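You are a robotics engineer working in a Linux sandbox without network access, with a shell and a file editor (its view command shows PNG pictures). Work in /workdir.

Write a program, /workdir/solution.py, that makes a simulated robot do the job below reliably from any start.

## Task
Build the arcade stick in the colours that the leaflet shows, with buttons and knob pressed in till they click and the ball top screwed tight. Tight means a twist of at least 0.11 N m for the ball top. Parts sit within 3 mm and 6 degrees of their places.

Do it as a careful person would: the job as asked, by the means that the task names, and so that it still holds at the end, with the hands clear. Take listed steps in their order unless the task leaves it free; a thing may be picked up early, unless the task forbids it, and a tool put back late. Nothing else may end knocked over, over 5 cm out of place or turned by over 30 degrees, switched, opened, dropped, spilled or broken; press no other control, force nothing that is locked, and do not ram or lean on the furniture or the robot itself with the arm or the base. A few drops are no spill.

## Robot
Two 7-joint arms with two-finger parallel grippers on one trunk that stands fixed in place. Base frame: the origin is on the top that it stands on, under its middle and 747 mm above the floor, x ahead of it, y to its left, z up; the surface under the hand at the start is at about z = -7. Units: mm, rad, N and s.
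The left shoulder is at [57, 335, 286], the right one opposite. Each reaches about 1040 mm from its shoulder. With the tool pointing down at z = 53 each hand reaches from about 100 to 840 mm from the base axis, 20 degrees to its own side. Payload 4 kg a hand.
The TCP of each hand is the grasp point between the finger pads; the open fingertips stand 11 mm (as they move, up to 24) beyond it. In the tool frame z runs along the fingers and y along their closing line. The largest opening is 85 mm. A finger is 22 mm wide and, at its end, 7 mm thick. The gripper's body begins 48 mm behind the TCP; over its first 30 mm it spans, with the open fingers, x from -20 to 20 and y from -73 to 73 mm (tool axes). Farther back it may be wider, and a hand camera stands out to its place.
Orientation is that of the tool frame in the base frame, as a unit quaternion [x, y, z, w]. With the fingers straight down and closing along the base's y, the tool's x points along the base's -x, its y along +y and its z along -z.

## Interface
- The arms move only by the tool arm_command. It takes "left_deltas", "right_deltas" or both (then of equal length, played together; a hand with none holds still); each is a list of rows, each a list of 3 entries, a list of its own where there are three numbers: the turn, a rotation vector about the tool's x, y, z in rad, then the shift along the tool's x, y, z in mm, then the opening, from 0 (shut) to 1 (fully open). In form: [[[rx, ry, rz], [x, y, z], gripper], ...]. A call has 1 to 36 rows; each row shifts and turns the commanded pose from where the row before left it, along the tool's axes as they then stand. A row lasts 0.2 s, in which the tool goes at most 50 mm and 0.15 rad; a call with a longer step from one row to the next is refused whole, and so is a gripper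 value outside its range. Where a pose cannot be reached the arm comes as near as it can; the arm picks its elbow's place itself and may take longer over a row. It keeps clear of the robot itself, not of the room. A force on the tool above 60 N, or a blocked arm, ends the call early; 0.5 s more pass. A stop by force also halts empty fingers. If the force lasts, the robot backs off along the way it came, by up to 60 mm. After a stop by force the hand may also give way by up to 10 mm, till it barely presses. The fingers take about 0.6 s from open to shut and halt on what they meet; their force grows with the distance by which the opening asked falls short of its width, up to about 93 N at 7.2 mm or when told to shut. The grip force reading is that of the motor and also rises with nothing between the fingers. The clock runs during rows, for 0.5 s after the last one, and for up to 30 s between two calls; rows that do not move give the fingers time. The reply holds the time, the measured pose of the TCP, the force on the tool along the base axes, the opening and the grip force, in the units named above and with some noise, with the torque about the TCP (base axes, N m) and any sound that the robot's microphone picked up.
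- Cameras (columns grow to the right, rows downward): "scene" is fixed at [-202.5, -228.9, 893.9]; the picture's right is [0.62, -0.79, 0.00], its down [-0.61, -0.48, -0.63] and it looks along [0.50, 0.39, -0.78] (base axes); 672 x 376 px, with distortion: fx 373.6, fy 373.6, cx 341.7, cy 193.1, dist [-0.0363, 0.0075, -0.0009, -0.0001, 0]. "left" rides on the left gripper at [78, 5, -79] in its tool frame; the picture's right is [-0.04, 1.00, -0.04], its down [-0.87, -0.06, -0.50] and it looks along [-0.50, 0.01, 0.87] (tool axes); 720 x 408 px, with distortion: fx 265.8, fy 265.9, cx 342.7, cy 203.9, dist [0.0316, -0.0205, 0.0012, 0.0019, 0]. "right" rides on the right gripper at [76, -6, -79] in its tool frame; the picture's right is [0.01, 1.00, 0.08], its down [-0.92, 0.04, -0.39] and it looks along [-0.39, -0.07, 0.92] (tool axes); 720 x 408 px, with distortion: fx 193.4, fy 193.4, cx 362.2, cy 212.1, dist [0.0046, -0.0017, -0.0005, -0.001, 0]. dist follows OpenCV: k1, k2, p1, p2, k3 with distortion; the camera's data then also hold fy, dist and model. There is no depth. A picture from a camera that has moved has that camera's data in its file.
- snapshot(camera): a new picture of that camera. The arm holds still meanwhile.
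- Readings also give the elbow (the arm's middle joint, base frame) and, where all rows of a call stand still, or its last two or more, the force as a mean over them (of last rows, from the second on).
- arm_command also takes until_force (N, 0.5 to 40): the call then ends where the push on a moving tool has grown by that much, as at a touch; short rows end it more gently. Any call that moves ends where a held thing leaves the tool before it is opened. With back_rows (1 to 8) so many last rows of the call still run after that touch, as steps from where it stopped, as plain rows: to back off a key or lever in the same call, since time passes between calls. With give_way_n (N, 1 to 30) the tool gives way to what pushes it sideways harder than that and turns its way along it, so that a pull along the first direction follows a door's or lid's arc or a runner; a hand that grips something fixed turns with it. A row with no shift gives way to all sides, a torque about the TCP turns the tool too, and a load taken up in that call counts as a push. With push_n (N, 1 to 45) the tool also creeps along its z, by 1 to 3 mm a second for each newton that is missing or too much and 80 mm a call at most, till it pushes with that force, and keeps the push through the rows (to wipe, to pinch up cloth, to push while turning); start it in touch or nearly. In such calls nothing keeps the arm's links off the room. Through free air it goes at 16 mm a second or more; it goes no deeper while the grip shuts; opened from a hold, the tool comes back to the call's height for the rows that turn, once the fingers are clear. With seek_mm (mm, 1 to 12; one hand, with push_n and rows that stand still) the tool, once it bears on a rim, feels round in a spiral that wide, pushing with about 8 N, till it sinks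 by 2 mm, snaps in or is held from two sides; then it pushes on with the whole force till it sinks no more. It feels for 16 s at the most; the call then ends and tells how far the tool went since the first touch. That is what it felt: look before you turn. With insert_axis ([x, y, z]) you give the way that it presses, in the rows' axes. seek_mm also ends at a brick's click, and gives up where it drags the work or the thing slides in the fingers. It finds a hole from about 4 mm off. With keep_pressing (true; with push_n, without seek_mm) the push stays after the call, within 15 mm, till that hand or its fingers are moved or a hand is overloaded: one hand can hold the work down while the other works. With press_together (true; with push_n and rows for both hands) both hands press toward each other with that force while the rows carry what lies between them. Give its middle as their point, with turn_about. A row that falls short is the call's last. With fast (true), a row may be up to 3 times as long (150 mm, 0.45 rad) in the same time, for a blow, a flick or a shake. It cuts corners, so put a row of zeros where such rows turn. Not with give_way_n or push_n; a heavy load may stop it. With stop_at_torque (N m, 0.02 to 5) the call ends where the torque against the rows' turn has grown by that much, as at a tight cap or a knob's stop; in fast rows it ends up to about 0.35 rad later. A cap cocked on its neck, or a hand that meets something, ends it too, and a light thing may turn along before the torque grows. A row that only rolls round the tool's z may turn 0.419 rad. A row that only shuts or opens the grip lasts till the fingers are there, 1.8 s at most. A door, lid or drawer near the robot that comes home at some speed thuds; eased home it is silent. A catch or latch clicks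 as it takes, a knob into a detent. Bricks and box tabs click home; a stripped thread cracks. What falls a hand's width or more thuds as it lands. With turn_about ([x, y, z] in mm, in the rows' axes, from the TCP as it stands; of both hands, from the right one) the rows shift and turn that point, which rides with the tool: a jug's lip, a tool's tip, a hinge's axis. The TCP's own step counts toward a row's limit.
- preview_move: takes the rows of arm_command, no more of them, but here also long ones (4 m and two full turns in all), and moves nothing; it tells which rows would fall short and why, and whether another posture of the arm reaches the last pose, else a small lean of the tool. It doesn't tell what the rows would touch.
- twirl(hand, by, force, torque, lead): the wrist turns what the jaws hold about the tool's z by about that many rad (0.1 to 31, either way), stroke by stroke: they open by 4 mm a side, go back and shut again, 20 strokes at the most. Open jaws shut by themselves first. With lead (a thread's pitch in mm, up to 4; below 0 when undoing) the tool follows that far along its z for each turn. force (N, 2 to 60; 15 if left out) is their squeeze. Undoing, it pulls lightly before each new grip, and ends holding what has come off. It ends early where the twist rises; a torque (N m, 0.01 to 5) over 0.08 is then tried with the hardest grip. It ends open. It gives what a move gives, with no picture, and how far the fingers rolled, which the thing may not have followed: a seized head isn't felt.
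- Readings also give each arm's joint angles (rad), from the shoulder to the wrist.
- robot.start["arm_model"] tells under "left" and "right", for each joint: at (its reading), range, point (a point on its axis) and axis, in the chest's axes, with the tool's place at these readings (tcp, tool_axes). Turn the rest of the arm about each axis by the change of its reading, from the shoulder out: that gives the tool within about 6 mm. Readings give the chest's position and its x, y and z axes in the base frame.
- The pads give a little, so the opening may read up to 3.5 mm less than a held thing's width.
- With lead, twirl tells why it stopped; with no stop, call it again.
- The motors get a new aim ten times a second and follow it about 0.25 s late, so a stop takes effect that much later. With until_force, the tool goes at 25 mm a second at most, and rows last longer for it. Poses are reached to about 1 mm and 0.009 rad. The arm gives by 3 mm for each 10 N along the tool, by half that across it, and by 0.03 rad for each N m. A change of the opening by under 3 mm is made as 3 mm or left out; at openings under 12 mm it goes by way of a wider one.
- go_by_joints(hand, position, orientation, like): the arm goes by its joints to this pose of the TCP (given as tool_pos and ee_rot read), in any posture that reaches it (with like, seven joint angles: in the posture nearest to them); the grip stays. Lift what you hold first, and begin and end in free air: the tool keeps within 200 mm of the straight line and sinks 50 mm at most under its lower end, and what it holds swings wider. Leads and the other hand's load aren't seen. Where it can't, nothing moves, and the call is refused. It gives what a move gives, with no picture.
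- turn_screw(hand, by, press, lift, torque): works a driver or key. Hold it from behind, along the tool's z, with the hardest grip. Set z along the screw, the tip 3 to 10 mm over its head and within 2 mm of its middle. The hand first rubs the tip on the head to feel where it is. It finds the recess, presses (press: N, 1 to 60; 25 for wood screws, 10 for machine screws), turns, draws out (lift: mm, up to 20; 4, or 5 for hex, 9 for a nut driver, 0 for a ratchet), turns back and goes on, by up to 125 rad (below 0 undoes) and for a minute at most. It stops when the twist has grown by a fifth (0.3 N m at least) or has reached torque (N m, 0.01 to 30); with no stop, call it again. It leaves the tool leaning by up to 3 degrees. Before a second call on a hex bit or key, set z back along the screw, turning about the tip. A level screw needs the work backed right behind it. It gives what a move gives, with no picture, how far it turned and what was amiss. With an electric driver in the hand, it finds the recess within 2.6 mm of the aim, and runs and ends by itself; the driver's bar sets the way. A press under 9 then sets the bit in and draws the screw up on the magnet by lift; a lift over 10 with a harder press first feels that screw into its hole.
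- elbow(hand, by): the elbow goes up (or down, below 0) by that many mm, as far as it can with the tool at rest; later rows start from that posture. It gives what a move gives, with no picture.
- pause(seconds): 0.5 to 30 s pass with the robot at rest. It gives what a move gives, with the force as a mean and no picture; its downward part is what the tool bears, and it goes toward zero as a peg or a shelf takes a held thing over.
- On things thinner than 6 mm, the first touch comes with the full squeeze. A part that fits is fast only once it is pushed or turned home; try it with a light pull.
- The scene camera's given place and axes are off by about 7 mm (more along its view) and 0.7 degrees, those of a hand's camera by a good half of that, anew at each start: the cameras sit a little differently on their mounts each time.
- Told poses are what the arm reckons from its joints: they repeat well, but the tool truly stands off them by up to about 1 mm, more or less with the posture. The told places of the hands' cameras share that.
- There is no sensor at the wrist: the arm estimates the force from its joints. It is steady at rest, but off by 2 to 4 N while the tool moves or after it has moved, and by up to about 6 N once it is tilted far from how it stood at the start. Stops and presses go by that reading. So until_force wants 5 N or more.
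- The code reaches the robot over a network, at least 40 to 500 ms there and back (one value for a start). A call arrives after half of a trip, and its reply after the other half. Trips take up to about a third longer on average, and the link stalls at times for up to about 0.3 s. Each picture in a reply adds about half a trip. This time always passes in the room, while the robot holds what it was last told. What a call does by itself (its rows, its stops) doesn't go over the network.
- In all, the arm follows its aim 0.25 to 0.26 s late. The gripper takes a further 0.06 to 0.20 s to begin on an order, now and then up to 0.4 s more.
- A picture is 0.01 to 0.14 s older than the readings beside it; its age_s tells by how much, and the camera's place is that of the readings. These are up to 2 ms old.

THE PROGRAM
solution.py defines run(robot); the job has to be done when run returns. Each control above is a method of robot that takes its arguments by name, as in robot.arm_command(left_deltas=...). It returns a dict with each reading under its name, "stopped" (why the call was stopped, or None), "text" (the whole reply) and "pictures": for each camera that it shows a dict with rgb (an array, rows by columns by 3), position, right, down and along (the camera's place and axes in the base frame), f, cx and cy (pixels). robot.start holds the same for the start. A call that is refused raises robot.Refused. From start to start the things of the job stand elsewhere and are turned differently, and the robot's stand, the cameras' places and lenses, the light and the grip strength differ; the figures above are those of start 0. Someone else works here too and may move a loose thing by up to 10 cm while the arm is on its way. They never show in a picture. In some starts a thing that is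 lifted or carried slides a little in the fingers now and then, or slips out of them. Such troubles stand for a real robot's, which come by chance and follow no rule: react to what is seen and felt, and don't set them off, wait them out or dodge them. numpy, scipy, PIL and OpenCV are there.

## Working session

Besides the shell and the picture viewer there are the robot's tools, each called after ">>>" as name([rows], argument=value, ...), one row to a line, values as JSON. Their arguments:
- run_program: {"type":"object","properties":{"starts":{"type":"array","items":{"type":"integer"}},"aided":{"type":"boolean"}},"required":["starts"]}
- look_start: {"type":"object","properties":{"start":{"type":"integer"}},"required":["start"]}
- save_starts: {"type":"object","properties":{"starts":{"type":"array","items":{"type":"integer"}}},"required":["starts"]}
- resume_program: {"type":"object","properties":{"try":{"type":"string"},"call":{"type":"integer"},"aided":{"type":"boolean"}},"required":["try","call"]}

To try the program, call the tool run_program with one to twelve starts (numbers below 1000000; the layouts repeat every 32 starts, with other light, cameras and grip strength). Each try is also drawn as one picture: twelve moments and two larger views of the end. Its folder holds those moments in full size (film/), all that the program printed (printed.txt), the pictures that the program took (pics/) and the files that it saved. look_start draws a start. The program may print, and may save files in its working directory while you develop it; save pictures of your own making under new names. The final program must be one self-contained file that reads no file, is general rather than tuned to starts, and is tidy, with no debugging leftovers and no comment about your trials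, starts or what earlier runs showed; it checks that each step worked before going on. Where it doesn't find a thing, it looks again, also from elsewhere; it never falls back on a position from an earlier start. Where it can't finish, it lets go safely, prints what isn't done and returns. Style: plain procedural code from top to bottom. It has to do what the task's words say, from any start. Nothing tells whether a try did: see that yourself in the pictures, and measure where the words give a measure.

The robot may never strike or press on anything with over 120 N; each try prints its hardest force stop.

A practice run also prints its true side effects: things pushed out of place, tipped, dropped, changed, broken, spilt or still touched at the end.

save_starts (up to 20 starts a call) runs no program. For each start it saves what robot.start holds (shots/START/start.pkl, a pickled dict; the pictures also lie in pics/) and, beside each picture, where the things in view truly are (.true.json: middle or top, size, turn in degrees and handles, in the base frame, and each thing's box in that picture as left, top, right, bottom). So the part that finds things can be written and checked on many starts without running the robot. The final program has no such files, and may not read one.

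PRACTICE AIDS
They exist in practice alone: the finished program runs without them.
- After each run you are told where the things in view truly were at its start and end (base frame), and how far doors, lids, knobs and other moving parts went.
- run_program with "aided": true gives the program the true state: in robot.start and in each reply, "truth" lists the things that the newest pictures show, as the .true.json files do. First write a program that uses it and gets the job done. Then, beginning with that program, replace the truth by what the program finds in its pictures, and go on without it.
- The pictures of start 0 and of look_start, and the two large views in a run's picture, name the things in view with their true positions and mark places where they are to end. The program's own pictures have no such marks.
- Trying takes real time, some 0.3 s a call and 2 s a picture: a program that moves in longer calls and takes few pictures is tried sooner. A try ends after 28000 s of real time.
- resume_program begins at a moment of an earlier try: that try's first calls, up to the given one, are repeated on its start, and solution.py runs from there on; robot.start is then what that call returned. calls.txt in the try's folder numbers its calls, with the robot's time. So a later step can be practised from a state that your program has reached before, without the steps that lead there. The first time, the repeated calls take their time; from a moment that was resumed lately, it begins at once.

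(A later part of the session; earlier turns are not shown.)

```bash
cd /workdir && cat src/10_kit.py src/20_geometry.py src/30_case.py src/40_leaflet.py
```

```text
"""Builds the arcade stick as its leaflet shows it.

Lengths are in mm, angles in rad, and places in the base frame unless a name says otherwise.
The kit's measures are nominal: its true scale is measured on the case.
"""
import cv2
import numpy as np
from scipy.optimize import least_squares, linear_sum_assignment, minimize
from scipy.signal import fftconvolve
from scipy.spatial import ConvexHull
from scipy.spatial.transform import Rotation

HANDS = ("left", "right")
X, Y, Z = 0, 1, 2
UP = np.array([0.0, 0.0, 1.0])

# The robot.
SHOULDERS = {"left": np.array([60, 330, 285.9]), "right": np.array([60, -330, 285.9])}
JOINT_SIGNS = {"left": np.array([-1, 1, 1, 1, 1, 1, 1]), "right": np.array([1, 1, -1, 1, -1, 1, -1])}
JOINT_LOW = np.array([-3.05, -2.19, -3.05, 0.2, -3.05, -2.04, -2.7])
JOINT_HIGH = np.array([3.05, 2.19, 3.05, 2.53, 3.05, 2.04, 2.7])
UPPER_ARM, FOREARM, WRIST_TO_TCP = 420.8, 314.4, 309.5
FULL_OPENING, FINGER_HALF_WIDTH = 85.0, 11.0
SIGHT_LINE = np.array([-0.24, 0.0, 0.97])
SWIVELS = (0.0, -0.5, 0.5, -1.0, 1.0)
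PITCHES = np.radians(np.arange(-24, 57, 8))
HEADINGS = np.radians(np.arange(0, 360, 15))

# The case in its own frame: from the middle of the panel, x to the player's right, y away from the player.
CASE_HALF = np.array([145.5, 98.0])
CASE_HEIGHT = 50.0
PANEL_THICKNESS = 2.4
HOLES = np.array([[-62.5 + 35 * i, 67] for i in range(6)]
                 + [[-4.5 + 37 * i, y - drop] for drop in (0, 39) for i, y in enumerate((1, 15, 15, 9))])
HOLE_SHAPES = ["small"] * 6 + ["large"] * 8
HOLE_RADII = np.array([12.0] * 6 + [14.9] * 8)
POST = np.array([-114.7, 67.0])
SHAFT = np.array([-92.5, -19.0])
BARE_SPOT = np.array([-45.0, -62.0])
POST_HEIGHT, SHAFT_HEIGHT, COLLAR_RADIUS = 13.0, 41.0, 11.0

# Every loose part is round. Its profile lists (radius, height) from the foot up.
PROFILES = {
    "large": [(14.3, 0), (14.5, 20), (16.5, 20), (16.5, 21.5), (15.5, 23), (12.5, 23), (12.5, 26.5), (6, 28)],
    "small": [(11, 0), (11.6, 17), (13.5, 17), (13.5, 18.3), (12.5, 19.5), (9.2, 19.5), (9.2, 23), (5, 24)],
    "knob": [(11, 0), (11, 17), (10, 18)],
    "sleeve": [(6.7, 0), (6.7, 29)],
    "washer": [(19, 0), (19, 2)],
    "ball": [(17.5 * np.sin(a), 16 - 17.5 * np.cos(a)) for a in np.linspace(0.417, 3.1, 16)],
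}
LYING_TILT = {"large": 84, "small": 83, "knob": 90, "sleeve": 90, "washer": 0, "ball": 0}
HUES = {"red": 3, "orange": 24, "yellow": 49, "green": 131, "blue": 217, "pink": 335}
COLOURS = {"large": ["red", "yellow", "green", "blue"], "small": ["orange", "black"], "knob": ["grey"],
           "sleeve": ["black"], "washer": ["black"], "ball": ["pink"]}
# Where each is gripped above its foot, and by how much less than its width the fingers are told to open.
GRIP_HEIGHT = {"large": 20.7, "small": 18.6, "knob": 11.0, "sleeve": 20.0, "washer": 1.5, "ball": 15.0}
SQUEEZE = {"large": 7.0, "small": 7.0, "knob": 5.0, "sleeve": 3.0, "washer": 6.5, "ball": 6.0}
# The height of its foot over the panel: where it meets its seat, where it is surely led, and where it is let go.
ENTRY = {"large": (0, -4, -12), "small": (0, -4, -10.5), "knob": (13, 10, 4), "sleeve": (41, 26, 2),
         "washer": (41, 24, 5), "ball": (41, 38.3, 34)}
# The height of its foot over the panel when it rests in its seat, and when it is home.
LOOSE = {"large": -19.0, "small": -16.0, "knob": 3.0, "sleeve": 0.0, "washer": 0.0, "ball": 35.5}
HOME = {"large": -20.0, "small": -17.0, "knob": 2.0, "sleeve": 0.0, "washer": 0.0, "ball": 31.0}
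# Grips for tight places: how far beside the usual point of the pads, and how much nearer to their ends.
TIGHT_GRIPS = ((-7.0, 0.0), (7.0, 0.0), (0.0, 3.5))
CORNER_GRIP = (-7.0, 3.5)
PICK_RISE, HOVER = 100.0, 52.0
PROOF_TWIST = 0.35
SURE_MATCH = 0.6
RACK_HEIGHT, WASHER_PERCH = 8.0, 20.0
# A small button that falls into a large hole stands so deep under the panel that only its cap shows.
SUNK_DEPTH, CAP_RADIUS = 21.0, 9.2

# The leaflet, from its lower edge under the drawing "from above": to the reader's right and up the board.
LEAFLET_LEAN = np.radians(29.5)
LEAFLET_SPAN = (-332.0, 118.0)
DRAWING_MIDDLE = np.array([0.0, 51.5])
DRAWING_SCALE = 0.365


class Setback(Exception):
    """A step did not go as meant."""


# ---------------------------------------------------------------- geometry and pictures

def about(axis, angles):
    """Rotation matrices about a coordinate axis, for one angle or an array of them."""
    first, second = (axis + 1) % 3, (axis + 2) % 3
    matrices = np.zeros(np.shape(angles) + (3, 3))
    matrices[..., axis, axis] = 1
    matrices[..., first, first] = matrices[..., second, second] = np.cos(angles)
    matrices[..., second, first], matrices[..., first, second] = np.sin(angles), -np.sin(angles)
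    return matrices


def wrap(angle):
    return (angle + np.pi) % (2 * np.pi) - np.pi


def length(vectors):
    return np.linalg.norm(vectors, axis=-1)


def unit(vectors):
    return vectors / (length(vectors)[..., None] + 1e-12)


def circle(count):
    angles = np.linspace(0, 2 * np.pi, count, endpoint=False)
    return np.c_[np.cos(angles), np.sin(angles)]


def leaning(degrees, count):
    """Unit vectors at these angles from the vertical, in count directions each."""
    return np.array([np.r_[np.sin(tilt) * way, np.cos(tilt)] for tilt in np.radians(degrees) for way in circle(count)])


def grid(*ranges):
    """All combinations of the given coordinates; the last axis runs over the coordinates."""
    return np.stack(np.meshgrid(*ranges, indexing="ij"), axis=-1)


def tool_axes(heading, pitch=0.0):
    """The tool pointing down with its camera toward heading, the fingers then tipped that way by pitch."""
    return about(Z, heading) @ np.diag([1.0, -1.0, -1.0]) @ about(Y, pitch)


def tool_pose(readings, hand):
    return np.array(readings[hand + "_tool_pos"]), Rotation.from_quat(readings[hand + "_ee_rot"]).as_matrix()


def tip_reach(opening):
    """How far the fingertips stand beyond the TCP."""
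    return min(24.0, np.sqrt(57.2 ** 2 - (opening / 2 - 4.9) ** 2) - 32)


def grip_point(pitch, aside=0.0, shallow=0.0):
    """The point between the pads that holds a part; it keeps close to their lowest corner."""
    across = np.clip(aside - 5 * np.sin(2 * pitch), -7 - shallow, 7 + shallow)
    return np.stack(np.broadcast_arrays(across, 0.0, tip_reach(0) - 5 + shallow), axis=-1)


def touch_point(pitch):
    """The point of the shut fingertips that meets a level face first."""
    return np.stack(np.broadcast_arrays(-FINGER_HALF_WIDTH * np.sign(pitch), 0.0, tip_reach(0)), axis=-1)


def gripper_boxes(opening):
    """The fingers, their links and the gripper's body as (x range, y range, z range) in the tool frame."""
    half, tip = opening / 2, tip_reach(opening)
    boxes = []
    for side in (-1, 1):
        boxes += [((-11, 11), (side * half, side * (half + 7.5)), (tip - 8, tip)),
                  ((-11, 11), (side * half, side * (half + 13)), (tip - 38, tip - 8)),
                  ((-19, 19), (side * (half - 4), side * (half + 32)), (-50, tip - 38))]
    return boxes + [((-20, 20), (-73, 73), (-90, -45)), ((-38, 38), (-42, 42), (-145, -58))]


def make_view(picture, readings, hand):
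    """A picture with what is needed to measure in it; hand is None for the fixed camera."""
    rgb = picture["rgb"].astype(np.float32)
    smooth = cv2.GaussianBlur(rgb, (0, 0), 0.7)
    dx, dy = (cv2.Scharr(smooth, -1, *order) / 32 for order in ((1, 0), (0, 1)))
    view = {"hand": hand, "rgb": smooth, "pale": rgb.min(axis=2),
            "slopes": np.dstack([(dx * dx).sum(2), (dx * dy).sum(2), (dy * dy).sum(2)]),
            "focal": np.array([picture["f"], picture.get("fy", picture["f"])]),
            "middle": np.array([picture["cx"], picture["cy"]]), "dist": picture.get("dist", np.zeros(5)),
            "eye": np.array(picture["position"], float),
            "axes": np.array([picture["right"], picture["down"], picture["along"]], float),
            "clear": np.pad(np.ones((rgb.shape[0] - 4, rgb.shape[1] - 4), np.uint8), 2)}
    view["told"] = (view["eye"], view["axes"])
    if hand:
        view["tool"] = tool_pose(readings, hand)
        for box in gripper_boxes(readings[hand + "_width"]):
            points = grid(*(np.linspace(*span, 5) for span in box))
            view["clear"] = blank_out(view, view["clear"], view["tool"][0] + points @ view["tool"][1].T)
    return view


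def trimmed(view, trim):
    """The view with its camera shifted (mm) and turned (mrad) on its mount, in tool axes."""
    eye, axes = view["told"]
    tool = view["tool"][1]
    turn = Rotation.from_rotvec(tool @ trim[3:] / 1000).as_matrix()
    return dict(view, eye=eye + tool @ trim[:3], axes=axes @ turn.T)


def project(view, points):
    """The pixels of points; what lies outside the field of view lands far outside the picture."""
    local = (points - view["eye"]) @ view["axes"].T
    depth = np.maximum(local[..., 2], 1e-3)
    x, y = local[..., 0] / depth, local[..., 1] / depth
    shrink = np.minimum(1, 20 / (np.hypot(x, y) + 1e-9))
    x, y = x * shrink, y * shrink
    k1, k2, p1, p2, k3 = view["dist"]
    r2 = np.minimum(x * x + y * y, 2.6)
    bulge = 1 + r2 * (k1 + r2 * (k2 + r2 * k3))
    bent = np.stack([x * bulge + 2 * p1 * x * y + p2 * (r2 + 2 * x * x),
                     y * bulge + 2 * p2 * x * y + p1 * (r2 + 2 * y * y)], axis=-1)
    return bent * view["focal"] + view["middle"]


def sample(image, pixels):
    """The image's values at an array of pixels, zero outside it."""
    spots = pixels.reshape(-1, pixels.shape[-2], 2).astype(np.float32)
    return cv2.remap(image, spots, None, cv2.INTER_LINEAR).reshape(pixels.shape[:-1] + image.shape[2:])


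def in_sight(view, pixels):
    """Which pixels are neither hidden by the hand nor in the far corners of the lens."""
    return (sample(view["clear"], pixels) > 0) & (length((pixels - view["middle"]) / view["focal"]) < 1.45)


def blank_out(view, mask, points):
    """The mask without what a convex body through these points hides."""
    points = points.reshape(-1, 3)
    points = points[(points - view["eye"]) @ view["axes"][2] > 5]
    mask = mask.copy()
    if len(points) > 2:
        cv2.fillConvexPoly(mask, cv2.convexHull(project(view, points).round().astype(np.int32)), 0)
    return mask


def level_grid(view, height, step):
    """Points of a level plane around what the view looks at."""
    middle = view["eye"] + view["axes"][2] * 250
    offsets = np.arange(-520, 520, step)
    return grid(middle[0] + offsets, middle[1] + offsets, [height])[:, :, 0]


def peaks(response, size, floor, count):
    """The indices of the highest local maxima."""
    spots = np.argwhere((response == cv2.dilate(response, np.ones((size, size), np.uint8))) & (response > floor))
    return tuple(spots[np.argsort(-response[tuple(spots.T)])[:count]].T)


def outward_normals(pixels):
    """The normals of closed outlines, whose points run along the last axis but one."""
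    along = np.roll(pixels, 1, axis=-2) - np.roll(pixels, -1, axis=-2)
    normals = unit(along[..., ::-1] * [1, -1])
    away = pixels - pixels.mean(axis=-2, keepdims=True)
    return normals * np.sign((normals * away).sum(axis=(-1, -2), keepdims=True))


def nearest_edges(image, pixels, normals, reach):
    """The offset and strength of the best edge along each normal; in a grey image it has to brighten outward."""
    steps = np.arange(-reach - 1.5, reach + 1.51, 0.25)
    values = sample(image, pixels[:, None] + steps[:, None] * normals[:, None])
    rise = values[:, 4:] - values[:, :-4]
    rise = length(rise) if rise.ndim == 3 else rise
    steps = steps[2:-2]
    best = (rise * np.exp(-0.5 * (steps / (reach + 1)) ** 2)).argmax(axis=1)
    strength = rise[np.arange(len(best)), best]
    weight = np.maximum(rise - 0.7 * strength[:, None], 1e-9) * (abs(steps - steps[best, None]) < 1.3)
    return (weight * steps).sum(axis=1) / weight.sum(axis=1), strength


# ---------------------------------------------------------------- seeing the case

def on_case(case, spots, heights=0.0):
    """Nominal places on the case in the base frame; case is (x, y, z of the panel, yaw, scale)."""
    spots = np.asarray(spots, float)
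    local = np.concatenate([spots, np.broadcast_to(heights, spots.shape[:-1])[..., None]], axis=-1)
    return case[:3] + case[4] * local @ about(Z, case[3]).T


def spot_case(view, height):
    """A rough pose of the case from the pattern of its holes or buttons, or None."""
    plane = level_grid(view, height, 2.0)
    pixels = project(view, plane)
    pale = np.log(sample(view["pale"], pixels) + 15)
    around = cv2.morphologyEx(pale, cv2.MORPH_CLOSE, cv2.getStructuringElement(cv2.MORPH_ELLIPSE, (23, 23)))
    dark = np.clip(around - pale, 0, 0.6) * in_sight(view, pixels)
    blobs = cv2.GaussianBlur(dark, (0, 0), 3.5) - cv2.GaussianBlur(dark, (0, 0), 6)
    found = plane[peaks(blobs, 11, 0.06, 70)] @ [1, 1j, 0]
    model = np.vstack([HOLES, SHAFT]) @ [1, 1j]
    best_score, best = 7.5, None
    for a, b in ((0, 3), (2, 5), (6, 9), (10, 13), (1, 10), (4, 13)):
        factors = (found[None] - found[:, None]) / (model[b] - model[a])
        for i, j in np.argwhere((abs(factors) > 0.85) & (abs(factors) < 1.15)):
            origin = found[i] - factors[i, j] * model[a]
            misses = abs((origin + factors[i, j] * model)[:, None] - found).min(axis=1)
            score = np.exp(-(misses / 5) ** 2).sum()
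            if score > best_score:
                best_score = score
                best = np.array([origin.real, origin.imag, height, np.angle(factors[i, j]), abs(factors[i, j])])
    return best


def panel_rings(case, eye, built):
    """The round outlines on the panel as seen from eye, in the case's frame: spots and heights by ring and point."""
    eye, outward = (eye - case[:3]) @ about(Z, case[3]) / case[4], circle(24)
    spots, heights = [], []
    for place, shape, spot, radius in zip([*range(len(HOLES)), "washer"], HOLE_SHAPES + ["washer"],
                                          [*HOLES, SHAFT], [*HOLE_RADII, COLLAR_RADIUS]):
        lean = ((spot + radius * outward - eye[:2]) * outward).sum(axis=1) / eye[Z]
        if place in built:
            edges = np.array([(r, h + HOME[shape]) for r, h in PROFILES[shape] if h + HOME[shape] >= 0])
            radii, levels = edges[(edges[:, :1] + edges[:, 1:] * lean).argmax(axis=0)].T
        else:
            radii, levels = np.full(len(lean), radius), -PANEL_THICKNESS * (lean > 0) * (shape != "washer")
        spots.append(spot + radii[:, None] * outward)
        heights.append(levels)
    return np.array(spots), np.array(heights)


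def panel_edges(view, case, built, reach):
    """Matches between the panel's round edges and the picture: spots, heights, pixels and normals."""
    spots, heights = panel_rings(case, view["eye"], built)
    pixels = project(view, on_case(case, spots, heights))
    normals = outward_normals(pixels).reshape(-1, 2)
    pixels = pixels.reshape(-1, 2)
    pixels_per_mm = view["focal"][0] / length(case[:3] - view["eye"])
    offsets, strength = nearest_edges(view["pale"], pixels, normals, max(1.5, reach * pixels_per_mm))
    pixels = pixels + offsets[:, None] * normals
    good = (strength > 8) & in_sight(view, pixels + 3 * normals) & in_sight(view, pixels - 3 * normals)
    return spots.reshape(-1, 2)[good], heights.ravel()[good], pixels[good], normals[good]


def panel_misfit(view, case, edges):
    spots, heights, pixels, normals = edges
    return ((project(view, on_case(case, spots, heights)) - pixels) * normals).sum(axis=1)


def track_case(view, case, built, free=(0, 1, 3)):
    """The case's pose refined in one view, or None if the picture does not bear it out."""
    change = np.eye(5)[list(free)] * [1, 1, 1, 0.01, 0.01]
    for reach in (6, 3, 1.5):
        edges = panel_edges(view, case, built, reach)
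        if len(edges[0]) < 30:
            return None
        fit = least_squares(lambda x: np.r_[panel_misfit(view, case + x @ change, edges), 0.05 * x],
                            np.zeros(len(free)), loss="cauchy", f_scale=0.3 * reach)
        case = case + fit.x @ change
    expected = in_sight(view, project(view, on_case(case, *panel_rings(case, view["eye"], built)))).sum()
    return case if (abs(fit.fun) < 1.2).sum() > 0.5 * expected else None


def sight_case(view, height, built):
    """The pose and scale of the case, wherever the view shows it, or None."""
    rough = spot_case(view, height)
    return None if rough is None else track_case(view, rough, built, free=(0, 1, 3, 4))


def calibrate(sightings, panel_height=None):
    """Fits the empty case's pose and scale and one camera's trim to views, each with the pose that it shows.

    Also returns by how many pixels the worst view is still off.
    """
    edges = [(view, panel_edges(view, seen, (), 1.5)) for view, seen in sightings]

    def errors(x):
        case, trim, swell = x[:5], x[5:11], x[11]
        return [panel_misfit(trimmed(view, trim), case, matches) + swell for view, matches in edges]

    def misfit(x, tolerance):
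        off = np.concatenate(errors(x))
        felt = 0.0 if panel_height is None else 30 * (x[Z] - panel_height)
        return np.r_[off / (1 + (off / tolerance) ** 2) ** 0.4, 0.5 * x[5:8], 0.25 * x[8:11], felt]

    x = np.r_[sightings[-1][1], np.zeros(7)]
    for tolerance in (20, 0.5):
        x = least_squares(misfit, x, x_scale="jac", args=(tolerance,)).x
    return x[:5], x[5:11], max(np.median(abs(off)) for off in errors(x))


# ---------------------------------------------------------------- seeing the leaflet

def on_leaflet(leaflet, spots):
    """Nominal places on the leaflet in the base frame; leaflet is (x, y, z of the table, reader's heading, scale)."""
    leaflet = np.asarray(leaflet)[..., None, :]
    c, s = np.cos(leaflet[..., 3]), np.sin(leaflet[..., 3])
    right, back, up = spots[:, 0], spots[:, 1] * np.sin(LEAFLET_LEAN), spots[:, 1] * np.cos(LEAFLET_LEAN)
    return leaflet[..., :3] + leaflet[..., 4:] * np.stack([c * back + s * right, s * back - c * right, up + 0 * c], -1)


def drawing_pattern(step, blur):
    """Spots in and around the drawing "from above", and how pale and how colourful each is whatever the hues."""
    spots = grid(np.arange(-102, 102.1, step), np.arange(-42, 42.1, step)).reshape(-1, 2)
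    discs = np.vstack([HOLES, SHAFT]) * DRAWING_SCALE
    off_discs = length(spots[:, None] - discs) - (np.r_[HOLE_RADII, 16] + 1.5) * DRAWING_SCALE
    off_panel = (abs(spots) - CASE_HALF * DRAWING_SCALE).max(axis=1)
    pale = np.tanh(off_panel / blur) + 0.6 * np.tanh(off_discs.min(axis=1) / blur)
    return spots + DRAWING_MIDDLE, pale, -np.tanh(off_discs[:, 6:].min(axis=1) / blur)


def correlation(first, second, seen):
    """The correlation along the last axis over what is seen, marked down where much is hidden."""
    share = seen.mean(axis=-1, keepdims=True) + 1e-9
    a, b = ((values - (values * seen).mean(axis=-1, keepdims=True) / share) * seen for values in (first, second))
    spread = np.sqrt(((a * a).mean(axis=-1) + 1e-4) * ((b * b).mean(axis=-1) + 1e-4))
    return (a * b).mean(axis=-1) / spread * np.minimum(1, share[..., 0] / 0.8)


def drawing_match(view, leaflet, pattern):
    """How well the picture shows the drawing, for one pose of the leaflet or an array of poses."""
    spots, pale, colourful = pattern
    pixels = project(view, on_leaflet(leaflet, spots))
    seen = in_sight(view, pixels)
    rgb = np.log(sample(view["rgb"], pixels) + 30)
    tint = rgb - rgb.mean(axis=-1, keepdims=True)
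    tint = length(tint - np.median(tint, axis=-2, keepdims=True))
    return (correlation(rgb.min(axis=-1), pale, seen) + correlation(tint, colourful, seen)) / 2


def refine_leaflet(views, leaflet, blur):
    """The pose near the given one that matches all the views best, and its match."""
    pattern = drawing_pattern(blur + 1, blur)
    steps = np.eye(5)[[0, 1, 3, 4]] * [5, 5, 0, 0.1, 0.05]

    def cost(x):
        pose = leaflet + x @ steps
        return (pose[4] - 1) ** 2 - np.mean([drawing_match(view, pose, pattern) for view in views])

    fit = minimize(cost, np.zeros(4), method="Nelder-Mead",
                   options={"initial_simplex": np.vstack([np.zeros(4), np.eye(4)]), "xatol": 0.1, "fatol": 1e-3})
    return leaflet + fit.x @ steps, -fit.fun


def spot_leaflet(view, table):
    """The likeliest pose of the leaflet in one view, and its match."""
    poses = grid(np.arange(250, 850, 12), np.arange(-650, 650, 16), [table], np.radians(np.arange(-60, 61, 20)), [1])
    poses = poses[:, :, 0, :, 0]
    toward = poses[..., :2] - view["eye"][:2]
    facing = toward[..., 0] * np.cos(poses[..., 3]) + toward[..., 1] * np.sin(poses[..., 3]) > 0
    usable = facing & in_sight(view, project(view, on_leaflet(poses, DRAWING_MIDDLE[None])[..., 0, :]))
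    matches = np.zeros(usable.shape, np.float32)
    if usable.any():
        matches[usable] = drawing_match(view, poses[usable], drawing_pattern(14, 8))
    fits = [refine_leaflet([view], poses[i, j, matches[i, j].argmax()], 4)
            for i, j in zip(*peaks(matches.max(axis=2), 5, 0.3, 12))]
    fits = [refine_leaflet([view], pose, 2) for pose, _ in sorted(fits, key=lambda fit: -fit[1])[:3]]
    return max(fits, key=lambda fit: fit[1], default=(None, 0.0))


def read_colours(view, leaflet):
    """The colour that the drawing gives each hole, and how clear the least clear of them is."""
    def inks(spot, radius):
        spots = DRAWING_MIDDLE + DRAWING_SCALE * (spot + radius * circle(12))
        return sample(view["rgb"], project(view, on_leaflet(leaflet, spots)))

    balance = 110 / (np.median(inks(BARE_SPOT, 15), axis=0) + 1)
    colours, clarity = [], 1.0
    for hole, radius, shape in zip(HOLES, HOLE_RADII, HOLE_SHAPES):
        ink = balance * inks(hole, 0.45 * radius)
        ranking = sorted((likeness(colour, ink).mean(), colour) for colour in COLOURS[shape])
        colours.append(ranking[-1][1])
        clarity = min(clarity, ranking[-1][0] - ranking[-2][0])
    return colours, clarity
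```

```bash
cd /workdir && cat src/50_parts.py src/60_arms.py
```

```text
# ---------------------------------------------------------------- seeing the loose parts

def new_part(colour, shape, scale, foot, floor=-np.inf):
    """An upright part, of which nothing shows below floor."""
    profile = np.array(PROFILES[shape]) * scale
    radius, height = profile.max(axis=0)
    return {"colour": colour, "shape": shape, "profile": profile, "radius": radius, "height": height,
            "scale": scale, "foot": foot, "axis": UP, "floor": floor, "match": 0.0, "way_out": None}


def middle_of(part):
    return part["foot"] + part["axis"] * part["height"] / 2


def moved(part, by):
    return dict(part, foot=part["foot"] + by)


def turned(part, axis):
    return dict(part, foot=middle_of(part) - axis * part["height"] / 2, axis=axis)


def upright(part):
    return part["axis"][Z] > 0.97


def astray(part):
    """Whether the part had to be searched for; only then is it known what it lies on."""
    return np.isfinite(part["floor"])


def sunk(part):
    """Whether the part stands in a hole that is too large for it; way_out then leads to the middle of that hole."""
    return part["way_out"] is not None


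def square_to(direction):
    """Two unit vectors at right angles to the direction and to each other."""
    first = unit(np.cross(direction, np.eye(3)[abs(direction).argmin()]))
    return np.array([first, np.cross(direction, first)])


def part_rings(part, count):
    """Points on the part's surface, by ring of its profile."""
    radii, heights = part["profile"].T[..., None, None]
    return part["foot"] + heights * part["axis"] + radii * (circle(count) @ square_to(part["axis"]))


def lowest(part):
    return part_rings(part, 32)[..., Z].min()


def silhouette(part, eye):
    """The part's outline as seen from eye, as points on the plane through its middle that faces the eye.

    The side of a standing knob mirrors the table, so only its top counts.
    """
    mirroring = part["shape"] == "knob" and abs(part["axis"][Z]) > 0.97
    floor = middle_of(part)[Z] + part["height"] / 2 - 2 if mirroring else part["floor"]
    rays = np.maximum(part_rings(part, 32), [-np.inf, -np.inf, floor]) - eye
    toward = middle_of(part) - eye
    across = square_to(unit(toward))
    flat = rays @ across.T * (toward @ toward / (rays @ toward))[..., None]
    mask = np.zeros((320, 320), np.uint8)
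    for pair in zip(flat, flat[1:]):
        cv2.fillConvexPoly(mask, cv2.convexHull((np.vstack(pair) * 6 + 160).round().astype(np.int32)), 1)
    contour = cv2.findContours(mask, cv2.RETR_EXTERNAL, cv2.CHAIN_APPROX_NONE)[0][0][:, 0]
    return middle_of(part) + (contour[np.arange(48) * len(contour) // 48] - 160) / 6 @ across


def edge_support(view, pixels):
    """For outlines in a picture: how well the edges under them run along them (-1 to 1), and how strong they are."""
    x, y = np.moveaxis(outward_normals(pixels), -1, 0)
    xx, xy, yy = np.moveaxis(sample(view["slopes"], pixels), -1, 0)
    seen = in_sight(view, pixels)
    agreement = seen * ((xx - yy) * (x * x - y * y) + 4 * xy * x * y) / (xx + yy + 25)
    counted = np.maximum(seen.sum(axis=-1), 0.6 * seen.shape[-1])
    return agreement.sum(axis=-1) / counted, (np.maximum(agreement, 0) * (xx + yy) ** 0.25).sum(axis=-1) / counted


def sharpness(view, part, gaps=(-4, -2.5, 2.5, 4)):
    """How strong the edge under the part's outline is against those at these gaps outside it, up to 1."""
    outline = silhouette(part, view["eye"])
    points = outline + unit(outline - outline.mean(axis=0)) * np.array([0, *gaps])[:, None, None]
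    slopes = np.sqrt(sample(view["slopes"], project(view, points)) @ [1, 0, 1] + 1e-3)
    return (slopes[0] / slopes.max(axis=0)).mean()


def stands_out(view, part):
    """Near 1 for a thing that stands by itself, and lower for a detail of something larger."""
    return sharpness(view, part, (4, 7, 10, 13))


def filling(view, pixels, colours):
    """How well one of the colours fills each outline, from 0.3 to 1; this tells a part from its shadow."""
    inside = sample(view["rgb"], 0.6 * pixels[:, ::3] + 0.4 * pixels.mean(axis=1, keepdims=True))
    shares = [likeness(colour, inside).reshape(len(pixels), -1).mean(axis=1) for colour in colours]
    return np.minimum(0.3 + np.max(shares, axis=0), 1)


def fit_part(view, part, reach):
    """The part shifted sideways by up to reach to where the picture shows it best, with its colour and match."""
    colours = [part["colour"]] if part["colour"] else COLOURS[part["shape"]]
    for span in (reach, reach / 5):
        shifts = grid(*[np.linspace(-span, span, 15)] * 2, [0]).reshape(-1, 3)
        outlines = project(view, silhouette(part, view["eye"]) + shifts[:, None])
        match, strength = edge_support(view, outlines)
        best = (strength * filling(view, outlines, colours)).argmax()
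        part = moved(part, shifts[best])
    share, colour = max((colour_match(view, part, colour), colour) for colour in colours)
    return dict(part, colour=colour, match=match[best] * share)


def likeness(colour, rgb):
    """How much each of an array of RGB values looks like the named colour, from 0 to 1."""
    hue, saturation, value = cv2.cvtColor(np.float32(rgb).reshape(1, -1, 3), cv2.COLOR_RGB2HSV)[0].T
    if colour == "black":
        return np.interp(value, (100, 170), (1, 0)) * np.interp(saturation * value, (35, 75), (1, 0))
    if colour == "grey":
        return np.interp(value, (50, 95), (0, 1)) * np.interp(saturation, (0.2, 0.4), (1, 0))
    off_hue = abs((hue - HUES[colour] + 180) % 360 - 180)
    return np.interp(off_hue, (5, 15, 32), (1, 0.85, 0)) * np.interp(saturation, (0.2, 0.4), (0, 1))


def colour_match(view, part, colour):
    """How well what lies inside the part's outline bears out the colour; glossy sides may mirror other colours."""
    outline = silhouette(part, view["eye"])
    middle = outline.mean(axis=0)
    points = middle + (outline - middle) * np.array([0.3, 0.55, 0.7, 0.8])[:, None, None]
    return np.sort(likeness(colour, sample(view["rgb"], project(view, points))))[-80:].mean()


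def blobs(view, height, colour=None):
    """Places on a level plane where something small stands out from all around it, in any way or by one colour."""
    plane = level_grid(view, height, 2.5)
    pixels = project(view, plane)
    rgb = sample(view["rgb"], pixels)
    tones = np.log(rgb + 25) if colour is None else likeness(colour, rgb).reshape(rgb.shape[:2] + (1,)) * np.ones(3)
    tones = cv2.GaussianBlur(tones - 0.6 * tones.mean(axis=-1, keepdims=True), (0, 0), 2.2)
    contrasts = [length(tones - np.roll(tones, step, axis=(0, 1))) for step in (circle(12) * 11).round().astype(int)]
    response = cv2.GaussianBlur(np.sort(contrasts, axis=0)[:4].mean(axis=0), (0, 0), 2.5)
    response *= in_sight(view, pixels) & (unit(view["eye"] - plane)[..., Z] > 0.6)
    return plane[peaks(response, 11, 0.035, 120)]


def round_spots(view, height):
    """Places on a level plane around which edges run in a circle of a part's size, be they ever so faint."""
    plane = level_grid(view, height, 2.0)
    pixels = project(view, plane)
    down, across = np.gradient(sample(view["rgb"], pixels), axis=(0, 1))
    grain = ((down + 1j * across) ** 2).sum(axis=-1) / ((down ** 2 + across ** 2).sum(axis=-1) + 60)
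    offsets = grid(np.arange(-20, 21, 2), np.arange(-20, 21, 2)) @ [1, 1j]
    response = np.zeros(grain.shape, np.float32)
    for radius in (11, 13, 15, 17):
        ring = np.maximum(1 - abs(abs(offsets) - radius) / 2, 0) * np.exp(-2j * np.angle(offsets))
        response = np.maximum(response, np.float32(fftconvolve(grain, ring / abs(ring).sum(), "same").real))
    response *= in_sight(view, pixels) & (unit(view["eye"] - plane)[..., Z] > 0.7)
    return plane[peaks(response, 11, 0.5, 80)]


def likely_spots(view, height, colours=(None,)):
    """Places on a level plane where a part may be."""
    spots = round_spots(view, height)
    for colour in colours:
        more = blobs(view, height, colour)
        spots = np.vstack([spots, more[(length(more[:, None] - spots) > 9).all(axis=1)]])
    return spots


def overlap(first, second):
    """Whether the two stand for one thing; two that both match well may touch and overhang each other."""
    share = 0.72 if min(first["match"], second["match"]) > 0.5 else 1
    return length((middle_of(first) - middle_of(second))[:2]) < share * (first["radius"] + second["radius"])


def match_of(part):
    return part["match"]


def distinct(parts):
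    """Of parts that overlap, only the one that matches best."""
    kept = []
    for part in sorted(parts, key=match_of, reverse=True):
        if not any(overlap(part, better) for better in kept):
            kept.append(part)
    return kept


# ---------------------------------------------------------------- where the arms can go

def arm_frames(hand, joints):
    """The elbow, the wrist, the TCP and the tool's axes for an array of joint angles."""
    q = np.moveaxis(joints * JOINT_SIGNS[hand], -1, 0)
    upper = about(Z, q[0]) @ about(Y, q[1])
    fore = upper @ about(Z, q[2]) @ about(Y, q[3])
    axes = fore @ about(Z, q[4]) @ about(Y, q[5]) @ about(Z, q[6] + np.pi)
    elbow = SHOULDERS[hand] + UPPER_ARM * upper[..., Z]
    wrist = elbow + FOREARM * fore[..., Z]
    return elbow, wrist, wrist + WRIST_TO_TCP * axes[..., Z], axes


def solve_joints(hand, tcp, axes, swivel):
    """Joint angles for an array of tool poses, with the third joint at swivel; out of range where out of reach."""
    x, y, z = np.moveaxis(tcp - WRIST_TO_TCP * axes[..., Z] - SHOULDERS[hand], -1, 0)
    stretch = (x * x + y * y + z * z - UPPER_ARM ** 2 - FOREARM ** 2) / (2 * UPPER_ARM * FOREARM)
    bend = np.arccos(np.clip(stretch, -1, 1))
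    out, aside = FOREARM * np.sin(bend) * np.cos(swivel), FOREARM * np.sin(bend) * np.sin(swivel)
    spare = np.sqrt(np.maximum(x * x + y * y - aside ** 2, 0))
    swing = wrap(np.arctan2(y, x) - np.arctan2(aside, spare))
    lean = np.arctan2(spare, z) - np.arctan2(out, UPPER_ARM + FOREARM * np.cos(bend))
    rest = (about(Z, swing) @ about(Y, lean) @ about(Z, swivel) @ about(Y, bend)).swapaxes(-1, -2) @ axes
    twist, nod = np.arctan2(rest[..., Y, Z], rest[..., X, Z]), np.arccos(np.clip(rest[..., Z, Z], -1, 1))
    flipped = abs(twist) > 2
    twist, nod = np.where(flipped, wrap(twist + np.pi), twist), np.where(flipped, -nod, nod)
    rest = (about(Z, twist) @ about(Y, nod)).swapaxes(-1, -2) @ rest
    roll = np.arctan2(-rest[..., Y, X], -rest[..., X, X])
    return np.stack([swing, lean, swivel + 0 * x, bend * (spare > 0), twist, nod, roll], axis=-1) * JOINT_SIGNS[hand]


def strain(joints):
    """A cost that grows as joints near their ends, and is infinite at them."""
    room = np.minimum(joints - JOINT_LOW, JOINT_HIGH - joints)
    return np.where(room.min(axis=-1) > 0.06, 8 * (np.maximum(0.4 - room, 0) ** 2).sum(axis=-1), np.inf)


def arm_points(hand, joints, opening, held=None):
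    """Points along the arm and all over the hand and the part it holds, and how thick the robot is around each."""
    elbow, wrist, tcp, axes = arm_frames(hand, joints)
    limbs = np.concatenate([np.linspace((SHOULDERS[hand] + elbow) / 2, elbow, 3, endpoint=False, axis=-2),
                            np.linspace(elbow, wrist, 5, endpoint=False, axis=-2),
                            np.linspace(wrist, tcp - 150 * axes[..., Z], 4, axis=-2)], axis=-2)
    cameras = [((62, 105), (-22, 22), (-110, -68)), ((45, 75), (-45, 45), (-185, -142))]
    local = [grid(*(np.linspace(*span, int(np.ptp(span) / 30) + 2) for span in box)).reshape(-1, 3)
             for box in gripper_boxes(opening) + cameras]
    local = np.vstack(local + ([] if held is None else list(part_rings(held, 6))))
    points = np.concatenate([limbs, tcp[..., None, :] + local @ axes.swapaxes(-1, -2)], axis=-2)
    return points, np.r_[np.full(limbs.shape[-2], 48.0), np.zeros(len(local))]


def block(middle, half, radius=0.0, axes=np.eye(3), berth=12.0):
    """An obstacle: a box grown sideways by radius, from which the robot would rather stay berth away."""
    return {"middle": np.array(middle, float), "half": np.array(half, float), "radius": radius, "axes": axes,
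            "berth": berth}


def column(foot, radius, height, berth=12.0):
    return block(foot + UP * height / 2, UP * height / 2, radius, berth=berth)


def leeway(points, thickness, obstacles):
    """How much of each obstacle's berth a set of points leaves: 1 if all of it, below 0 if they touch."""
    shares = []
    for obstacle in obstacles:
        x, y, z = np.moveaxis(abs((points - obstacle["middle"]) @ obstacle["axes"]) - obstacle["half"], -1, 0)
        aside = np.where((x > 0) & (y > 0), np.hypot(x, y), np.maximum(x, y)) - obstacle["radius"]
        shares.append((np.maximum(aside, z) - thickness).min(axis=-1) / obstacle["berth"])
    return np.minimum(np.stack(shares, axis=-1), 1)


def trunk_blocks():
    """The arms' pedestals and the fixed camera's mast."""
    blocks = [column(np.zeros(3), 48, 80, 20), block([-18, 0, 98], [92, 25, 18], berth=20),
              block([-100, 0, 500], [0, 0, 420], 18, about(Y, -0.245), 40)]
    for shoulder in SHOULDERS.values():
        blocks += [column(shoulder * [1, 1, 0], 47, 330, 25), block(shoulder * [1, 1, 0], [55, 55, 6])]
    return blocks


def room_blocks(job, spot=np.zeros(3)):
    """The table, the leaflet, and all that may stand in line with the leaflet or behind it, but not at spot."""
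    leaflet, table = job["leaflet"], block(UP * (job["table"] - 500), [3000, 3000, 500], berth=4)
    if leaflet is None:
        return [table]
    level = about(Z, leaflet[3])
    board = level @ about(Y, LEAFLET_LEAN)
    middle = on_leaflet(leaflet, np.array([[np.mean(LEAFLET_SPAN), 165]]))[0]
    behind = max(120, (spot - middle) @ board[:, X] + 60)
    return [table,
            block(middle + board[:, X] * 60, [60, np.ptp(LEAFLET_SPAN) / 2 + 20, 190], axes=board, berth=30),
            block(middle + board[:, X] * (500 + behind), [500, 3000, 500], axes=board, berth=160),
            block(leaflet[:3] + level[:, X] * 700, [500, 3000, 3000], axes=level, berth=90)]


def case_blocks(case, built):
    """The case and all that stands on its panel."""
    scale = case[4]
    standing = [(HOLES[place], HOLE_RADII[place] + 1.5, 8) for place in range(len(HOLES)) if place in built]
    standing += [(POST, 11, 20) if "knob" in built else (POST, 6, POST_HEIGHT),
                 (SHAFT, 18, 70) if "ball" in built else (SHAFT, 9, SHAFT_HEIGHT)]
    body = block(on_case(case, [0, 0], -25), (np.r_[CASE_HALF + 3, 25]) * scale, axes=about(Z, case[3]), berth=6)
    return [body] + [column(on_case(case, spot), radius * scale, height * scale) for spot, radius, height in standing]


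def fixed_blocks(job, but=None):
    """All that stands still, but for one loose part."""
    blocks = trunk_blocks() + (room_blocks(job) if but is None else room_blocks(job, but["foot"]))
    if job["case"] is not None:
        blocks += case_blocks(job["case"], job["built"])
    things = distinct(job["parts"]) + ([job["last seen"]] if job["last seen"] else [])
    things = [part for part in things if but is None or not overlap(part, but)]
    return blocks + [block(middle_of(part), UP * part["height"] / 2, part["radius"]) for part in things]


def off_area(job, spots):
    """How far spots lie outside the work area, beyond which other people's things may stand."""
    return (spots[..., :2] @ job["area"][:, :2].T + job["area"][:, 2]).max(axis=-1)


def arm_blocks(hand, joints):
    """An arm as obstacles; the last is its hand."""
    points, thickness = arm_points(hand, joints, 0)
    tcp, axes = arm_frames(hand, joints)[2:]
    return ([block(point, UP * 60, 70, berth=50) for point in points[thickness > 0]]
            + [block(tcp + axes @ [30, 0, -80], [75, 75, 105], axes=axes, berth=50)])


def other(hand):
    return HANDS[hand == "left"]


def nearer_hand(spot):
    return HANDS[int(spot[Y] < 0)]


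def bearing(hand, spot):
    """The heading in which a spot lies from the arm's shoulder."""
    return np.arctan2(spot[Y] - SHOULDERS[hand][Y], spot[X] - SHOULDERS[hand][X])


def joints_of(job, hand):
    return np.array(job["readings"][hand + "_joint angles"])


def ways_to(job, hand, spot, tool_point, opening, obstacles, rise=0.0, pitches=PITCHES, headings=HEADINGS):
    """The ways of bringing a point of the tool to spot, straight down from rise above it.

    tool_point gives that point for a pitch. Each way has a cost, the joint angles at its top, and the
    offset of the TCP from the spot.
    """
    pitch, heading = grid(pitches, headings).reshape(-1, 2).T
    axes = tool_axes(heading, pitch)
    tcp = spot - (axes @ tool_point(pitch)[..., None])[..., 0]
    low, top = (np.array([solve_joints(hand, tcp + UP * lift, axes, swivel) for swivel in SWIVELS])
                for lift in (0, rise))
    costs = strain(low) + strain(top) + 20 * (np.maximum(abs(top - low) - 0.4, 0) ** 2).sum(axis=-1)
    costs += low ** 2 @ [0, 0, 0.4, 0, 0.1, 0, 0.02] + 0.05 * abs(top - joints_of(job, hand)).max(axis=-1)
    costs += np.maximum(off_area(job, np.array([tcp, tcp - WRIST_TO_TCP * axes[..., Z]])).max(axis=0) - 80, 0) / 50
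    usable = np.flatnonzero(np.isfinite(costs.min(axis=0)))
    costs, low, top = (values[costs.argmin(axis=0)[usable], usable] for values in (costs, low, top))
    idle_arm = column(SHOULDERS[other(hand)] - UP * 60, 80, 500, 25)
    room = np.minimum(*(leeway(*arm_points(hand, joints, opening), obstacles + [idle_arm]) for joints in (low, top)))
    costs += 2 * ((1 - room) ** 2).sum(axis=-1) + 0.5 * (hand != job["working"])
    return [{"hand": hand, "cost": costs[i], "joints": top[i], "pitch": pitch[way], "heading": heading[way],
             "axes": axes[way], "offset": tcp[way] - spot} for i, way in enumerate(usable) if room[i].min() > 0]


def slant(way):
    """The cost of not coming straight down; it is higher with the camera underneath."""
    return max(3 * way["pitch"], -7 * way["pitch"])


def route(job, hand, goal):
    """Postures through which the arm gets to the goal's joint angles as clear of everything as it can, if any."""
    start = joints_of(job, hand)
    obstacles = fixed_blocks(job) + arm_blocks(other(hand), joints_of(job, other(hand)))

    def room(joints):
        return leeway(*arm_points(hand, joints, job["opening"][hand], job["held"][hand]), obstacles)

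    def raised(joints, lift):
        tcp, axes = arm_frames(hand, joints)[2:]
        return solve_joints(hand, tcp + UP * lift, axes, (joints * JOINT_SIGNS[hand])[2])

    def drawn_in(joints, lean, bend):
        return np.r_[joints[0], np.array([lean, 0, bend, 0, min(np.pi - lean - bend, 1.9)]) * JOINT_SIGNS[hand][1:6], 0]

    middle = (start + goal) / 2
    detours = [[]] + [[raised(middle, lift)] for lift in (50, 120)]
    detours += [[raised(start, lift), raised(goal, lift)] for lift in (60, 150)]
    for lean, bend in ((0.35, 1.5), (0.1, 1.7), (0.5, 0.9), (-0.45, 1.9)):
        detours += [[drawn_in(joints, lean, bend) for joints in stops]
                    for stops in ([middle], [start], [goal], [start, goal])]
    detours += [job["trail"][hand][-1:-count:-1] for count in (2, 3, 4)]
    wanted = 0.8 * room(np.array([start, goal])).min(axis=0)
    best_lack, best = np.inf, []
    for detour in detours:
        stops = [start] + detour + [goal]
        if all(np.isfinite(strain(joints)) for joints in detour):
            path = np.vstack([np.linspace(a, b, int(abs(b - a).max() / 0.05) + 2) for a, b in zip(stops, stops[1:])])
            left = room(path).min(axis=0)
            lack = (wanted - left).max() if (left > np.minimum(2 * wanted, 0.3 * wanted)).all() else np.inf
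            if lack < best_lack:
                best_lack, best = lack, stops
            if lack <= 0:
                break
    return [joints for a, b in zip(best, best[1:]) for joints in np.linspace(a, b, int(abs(b - a)[0] / 1.3) + 2)[1:]]
```

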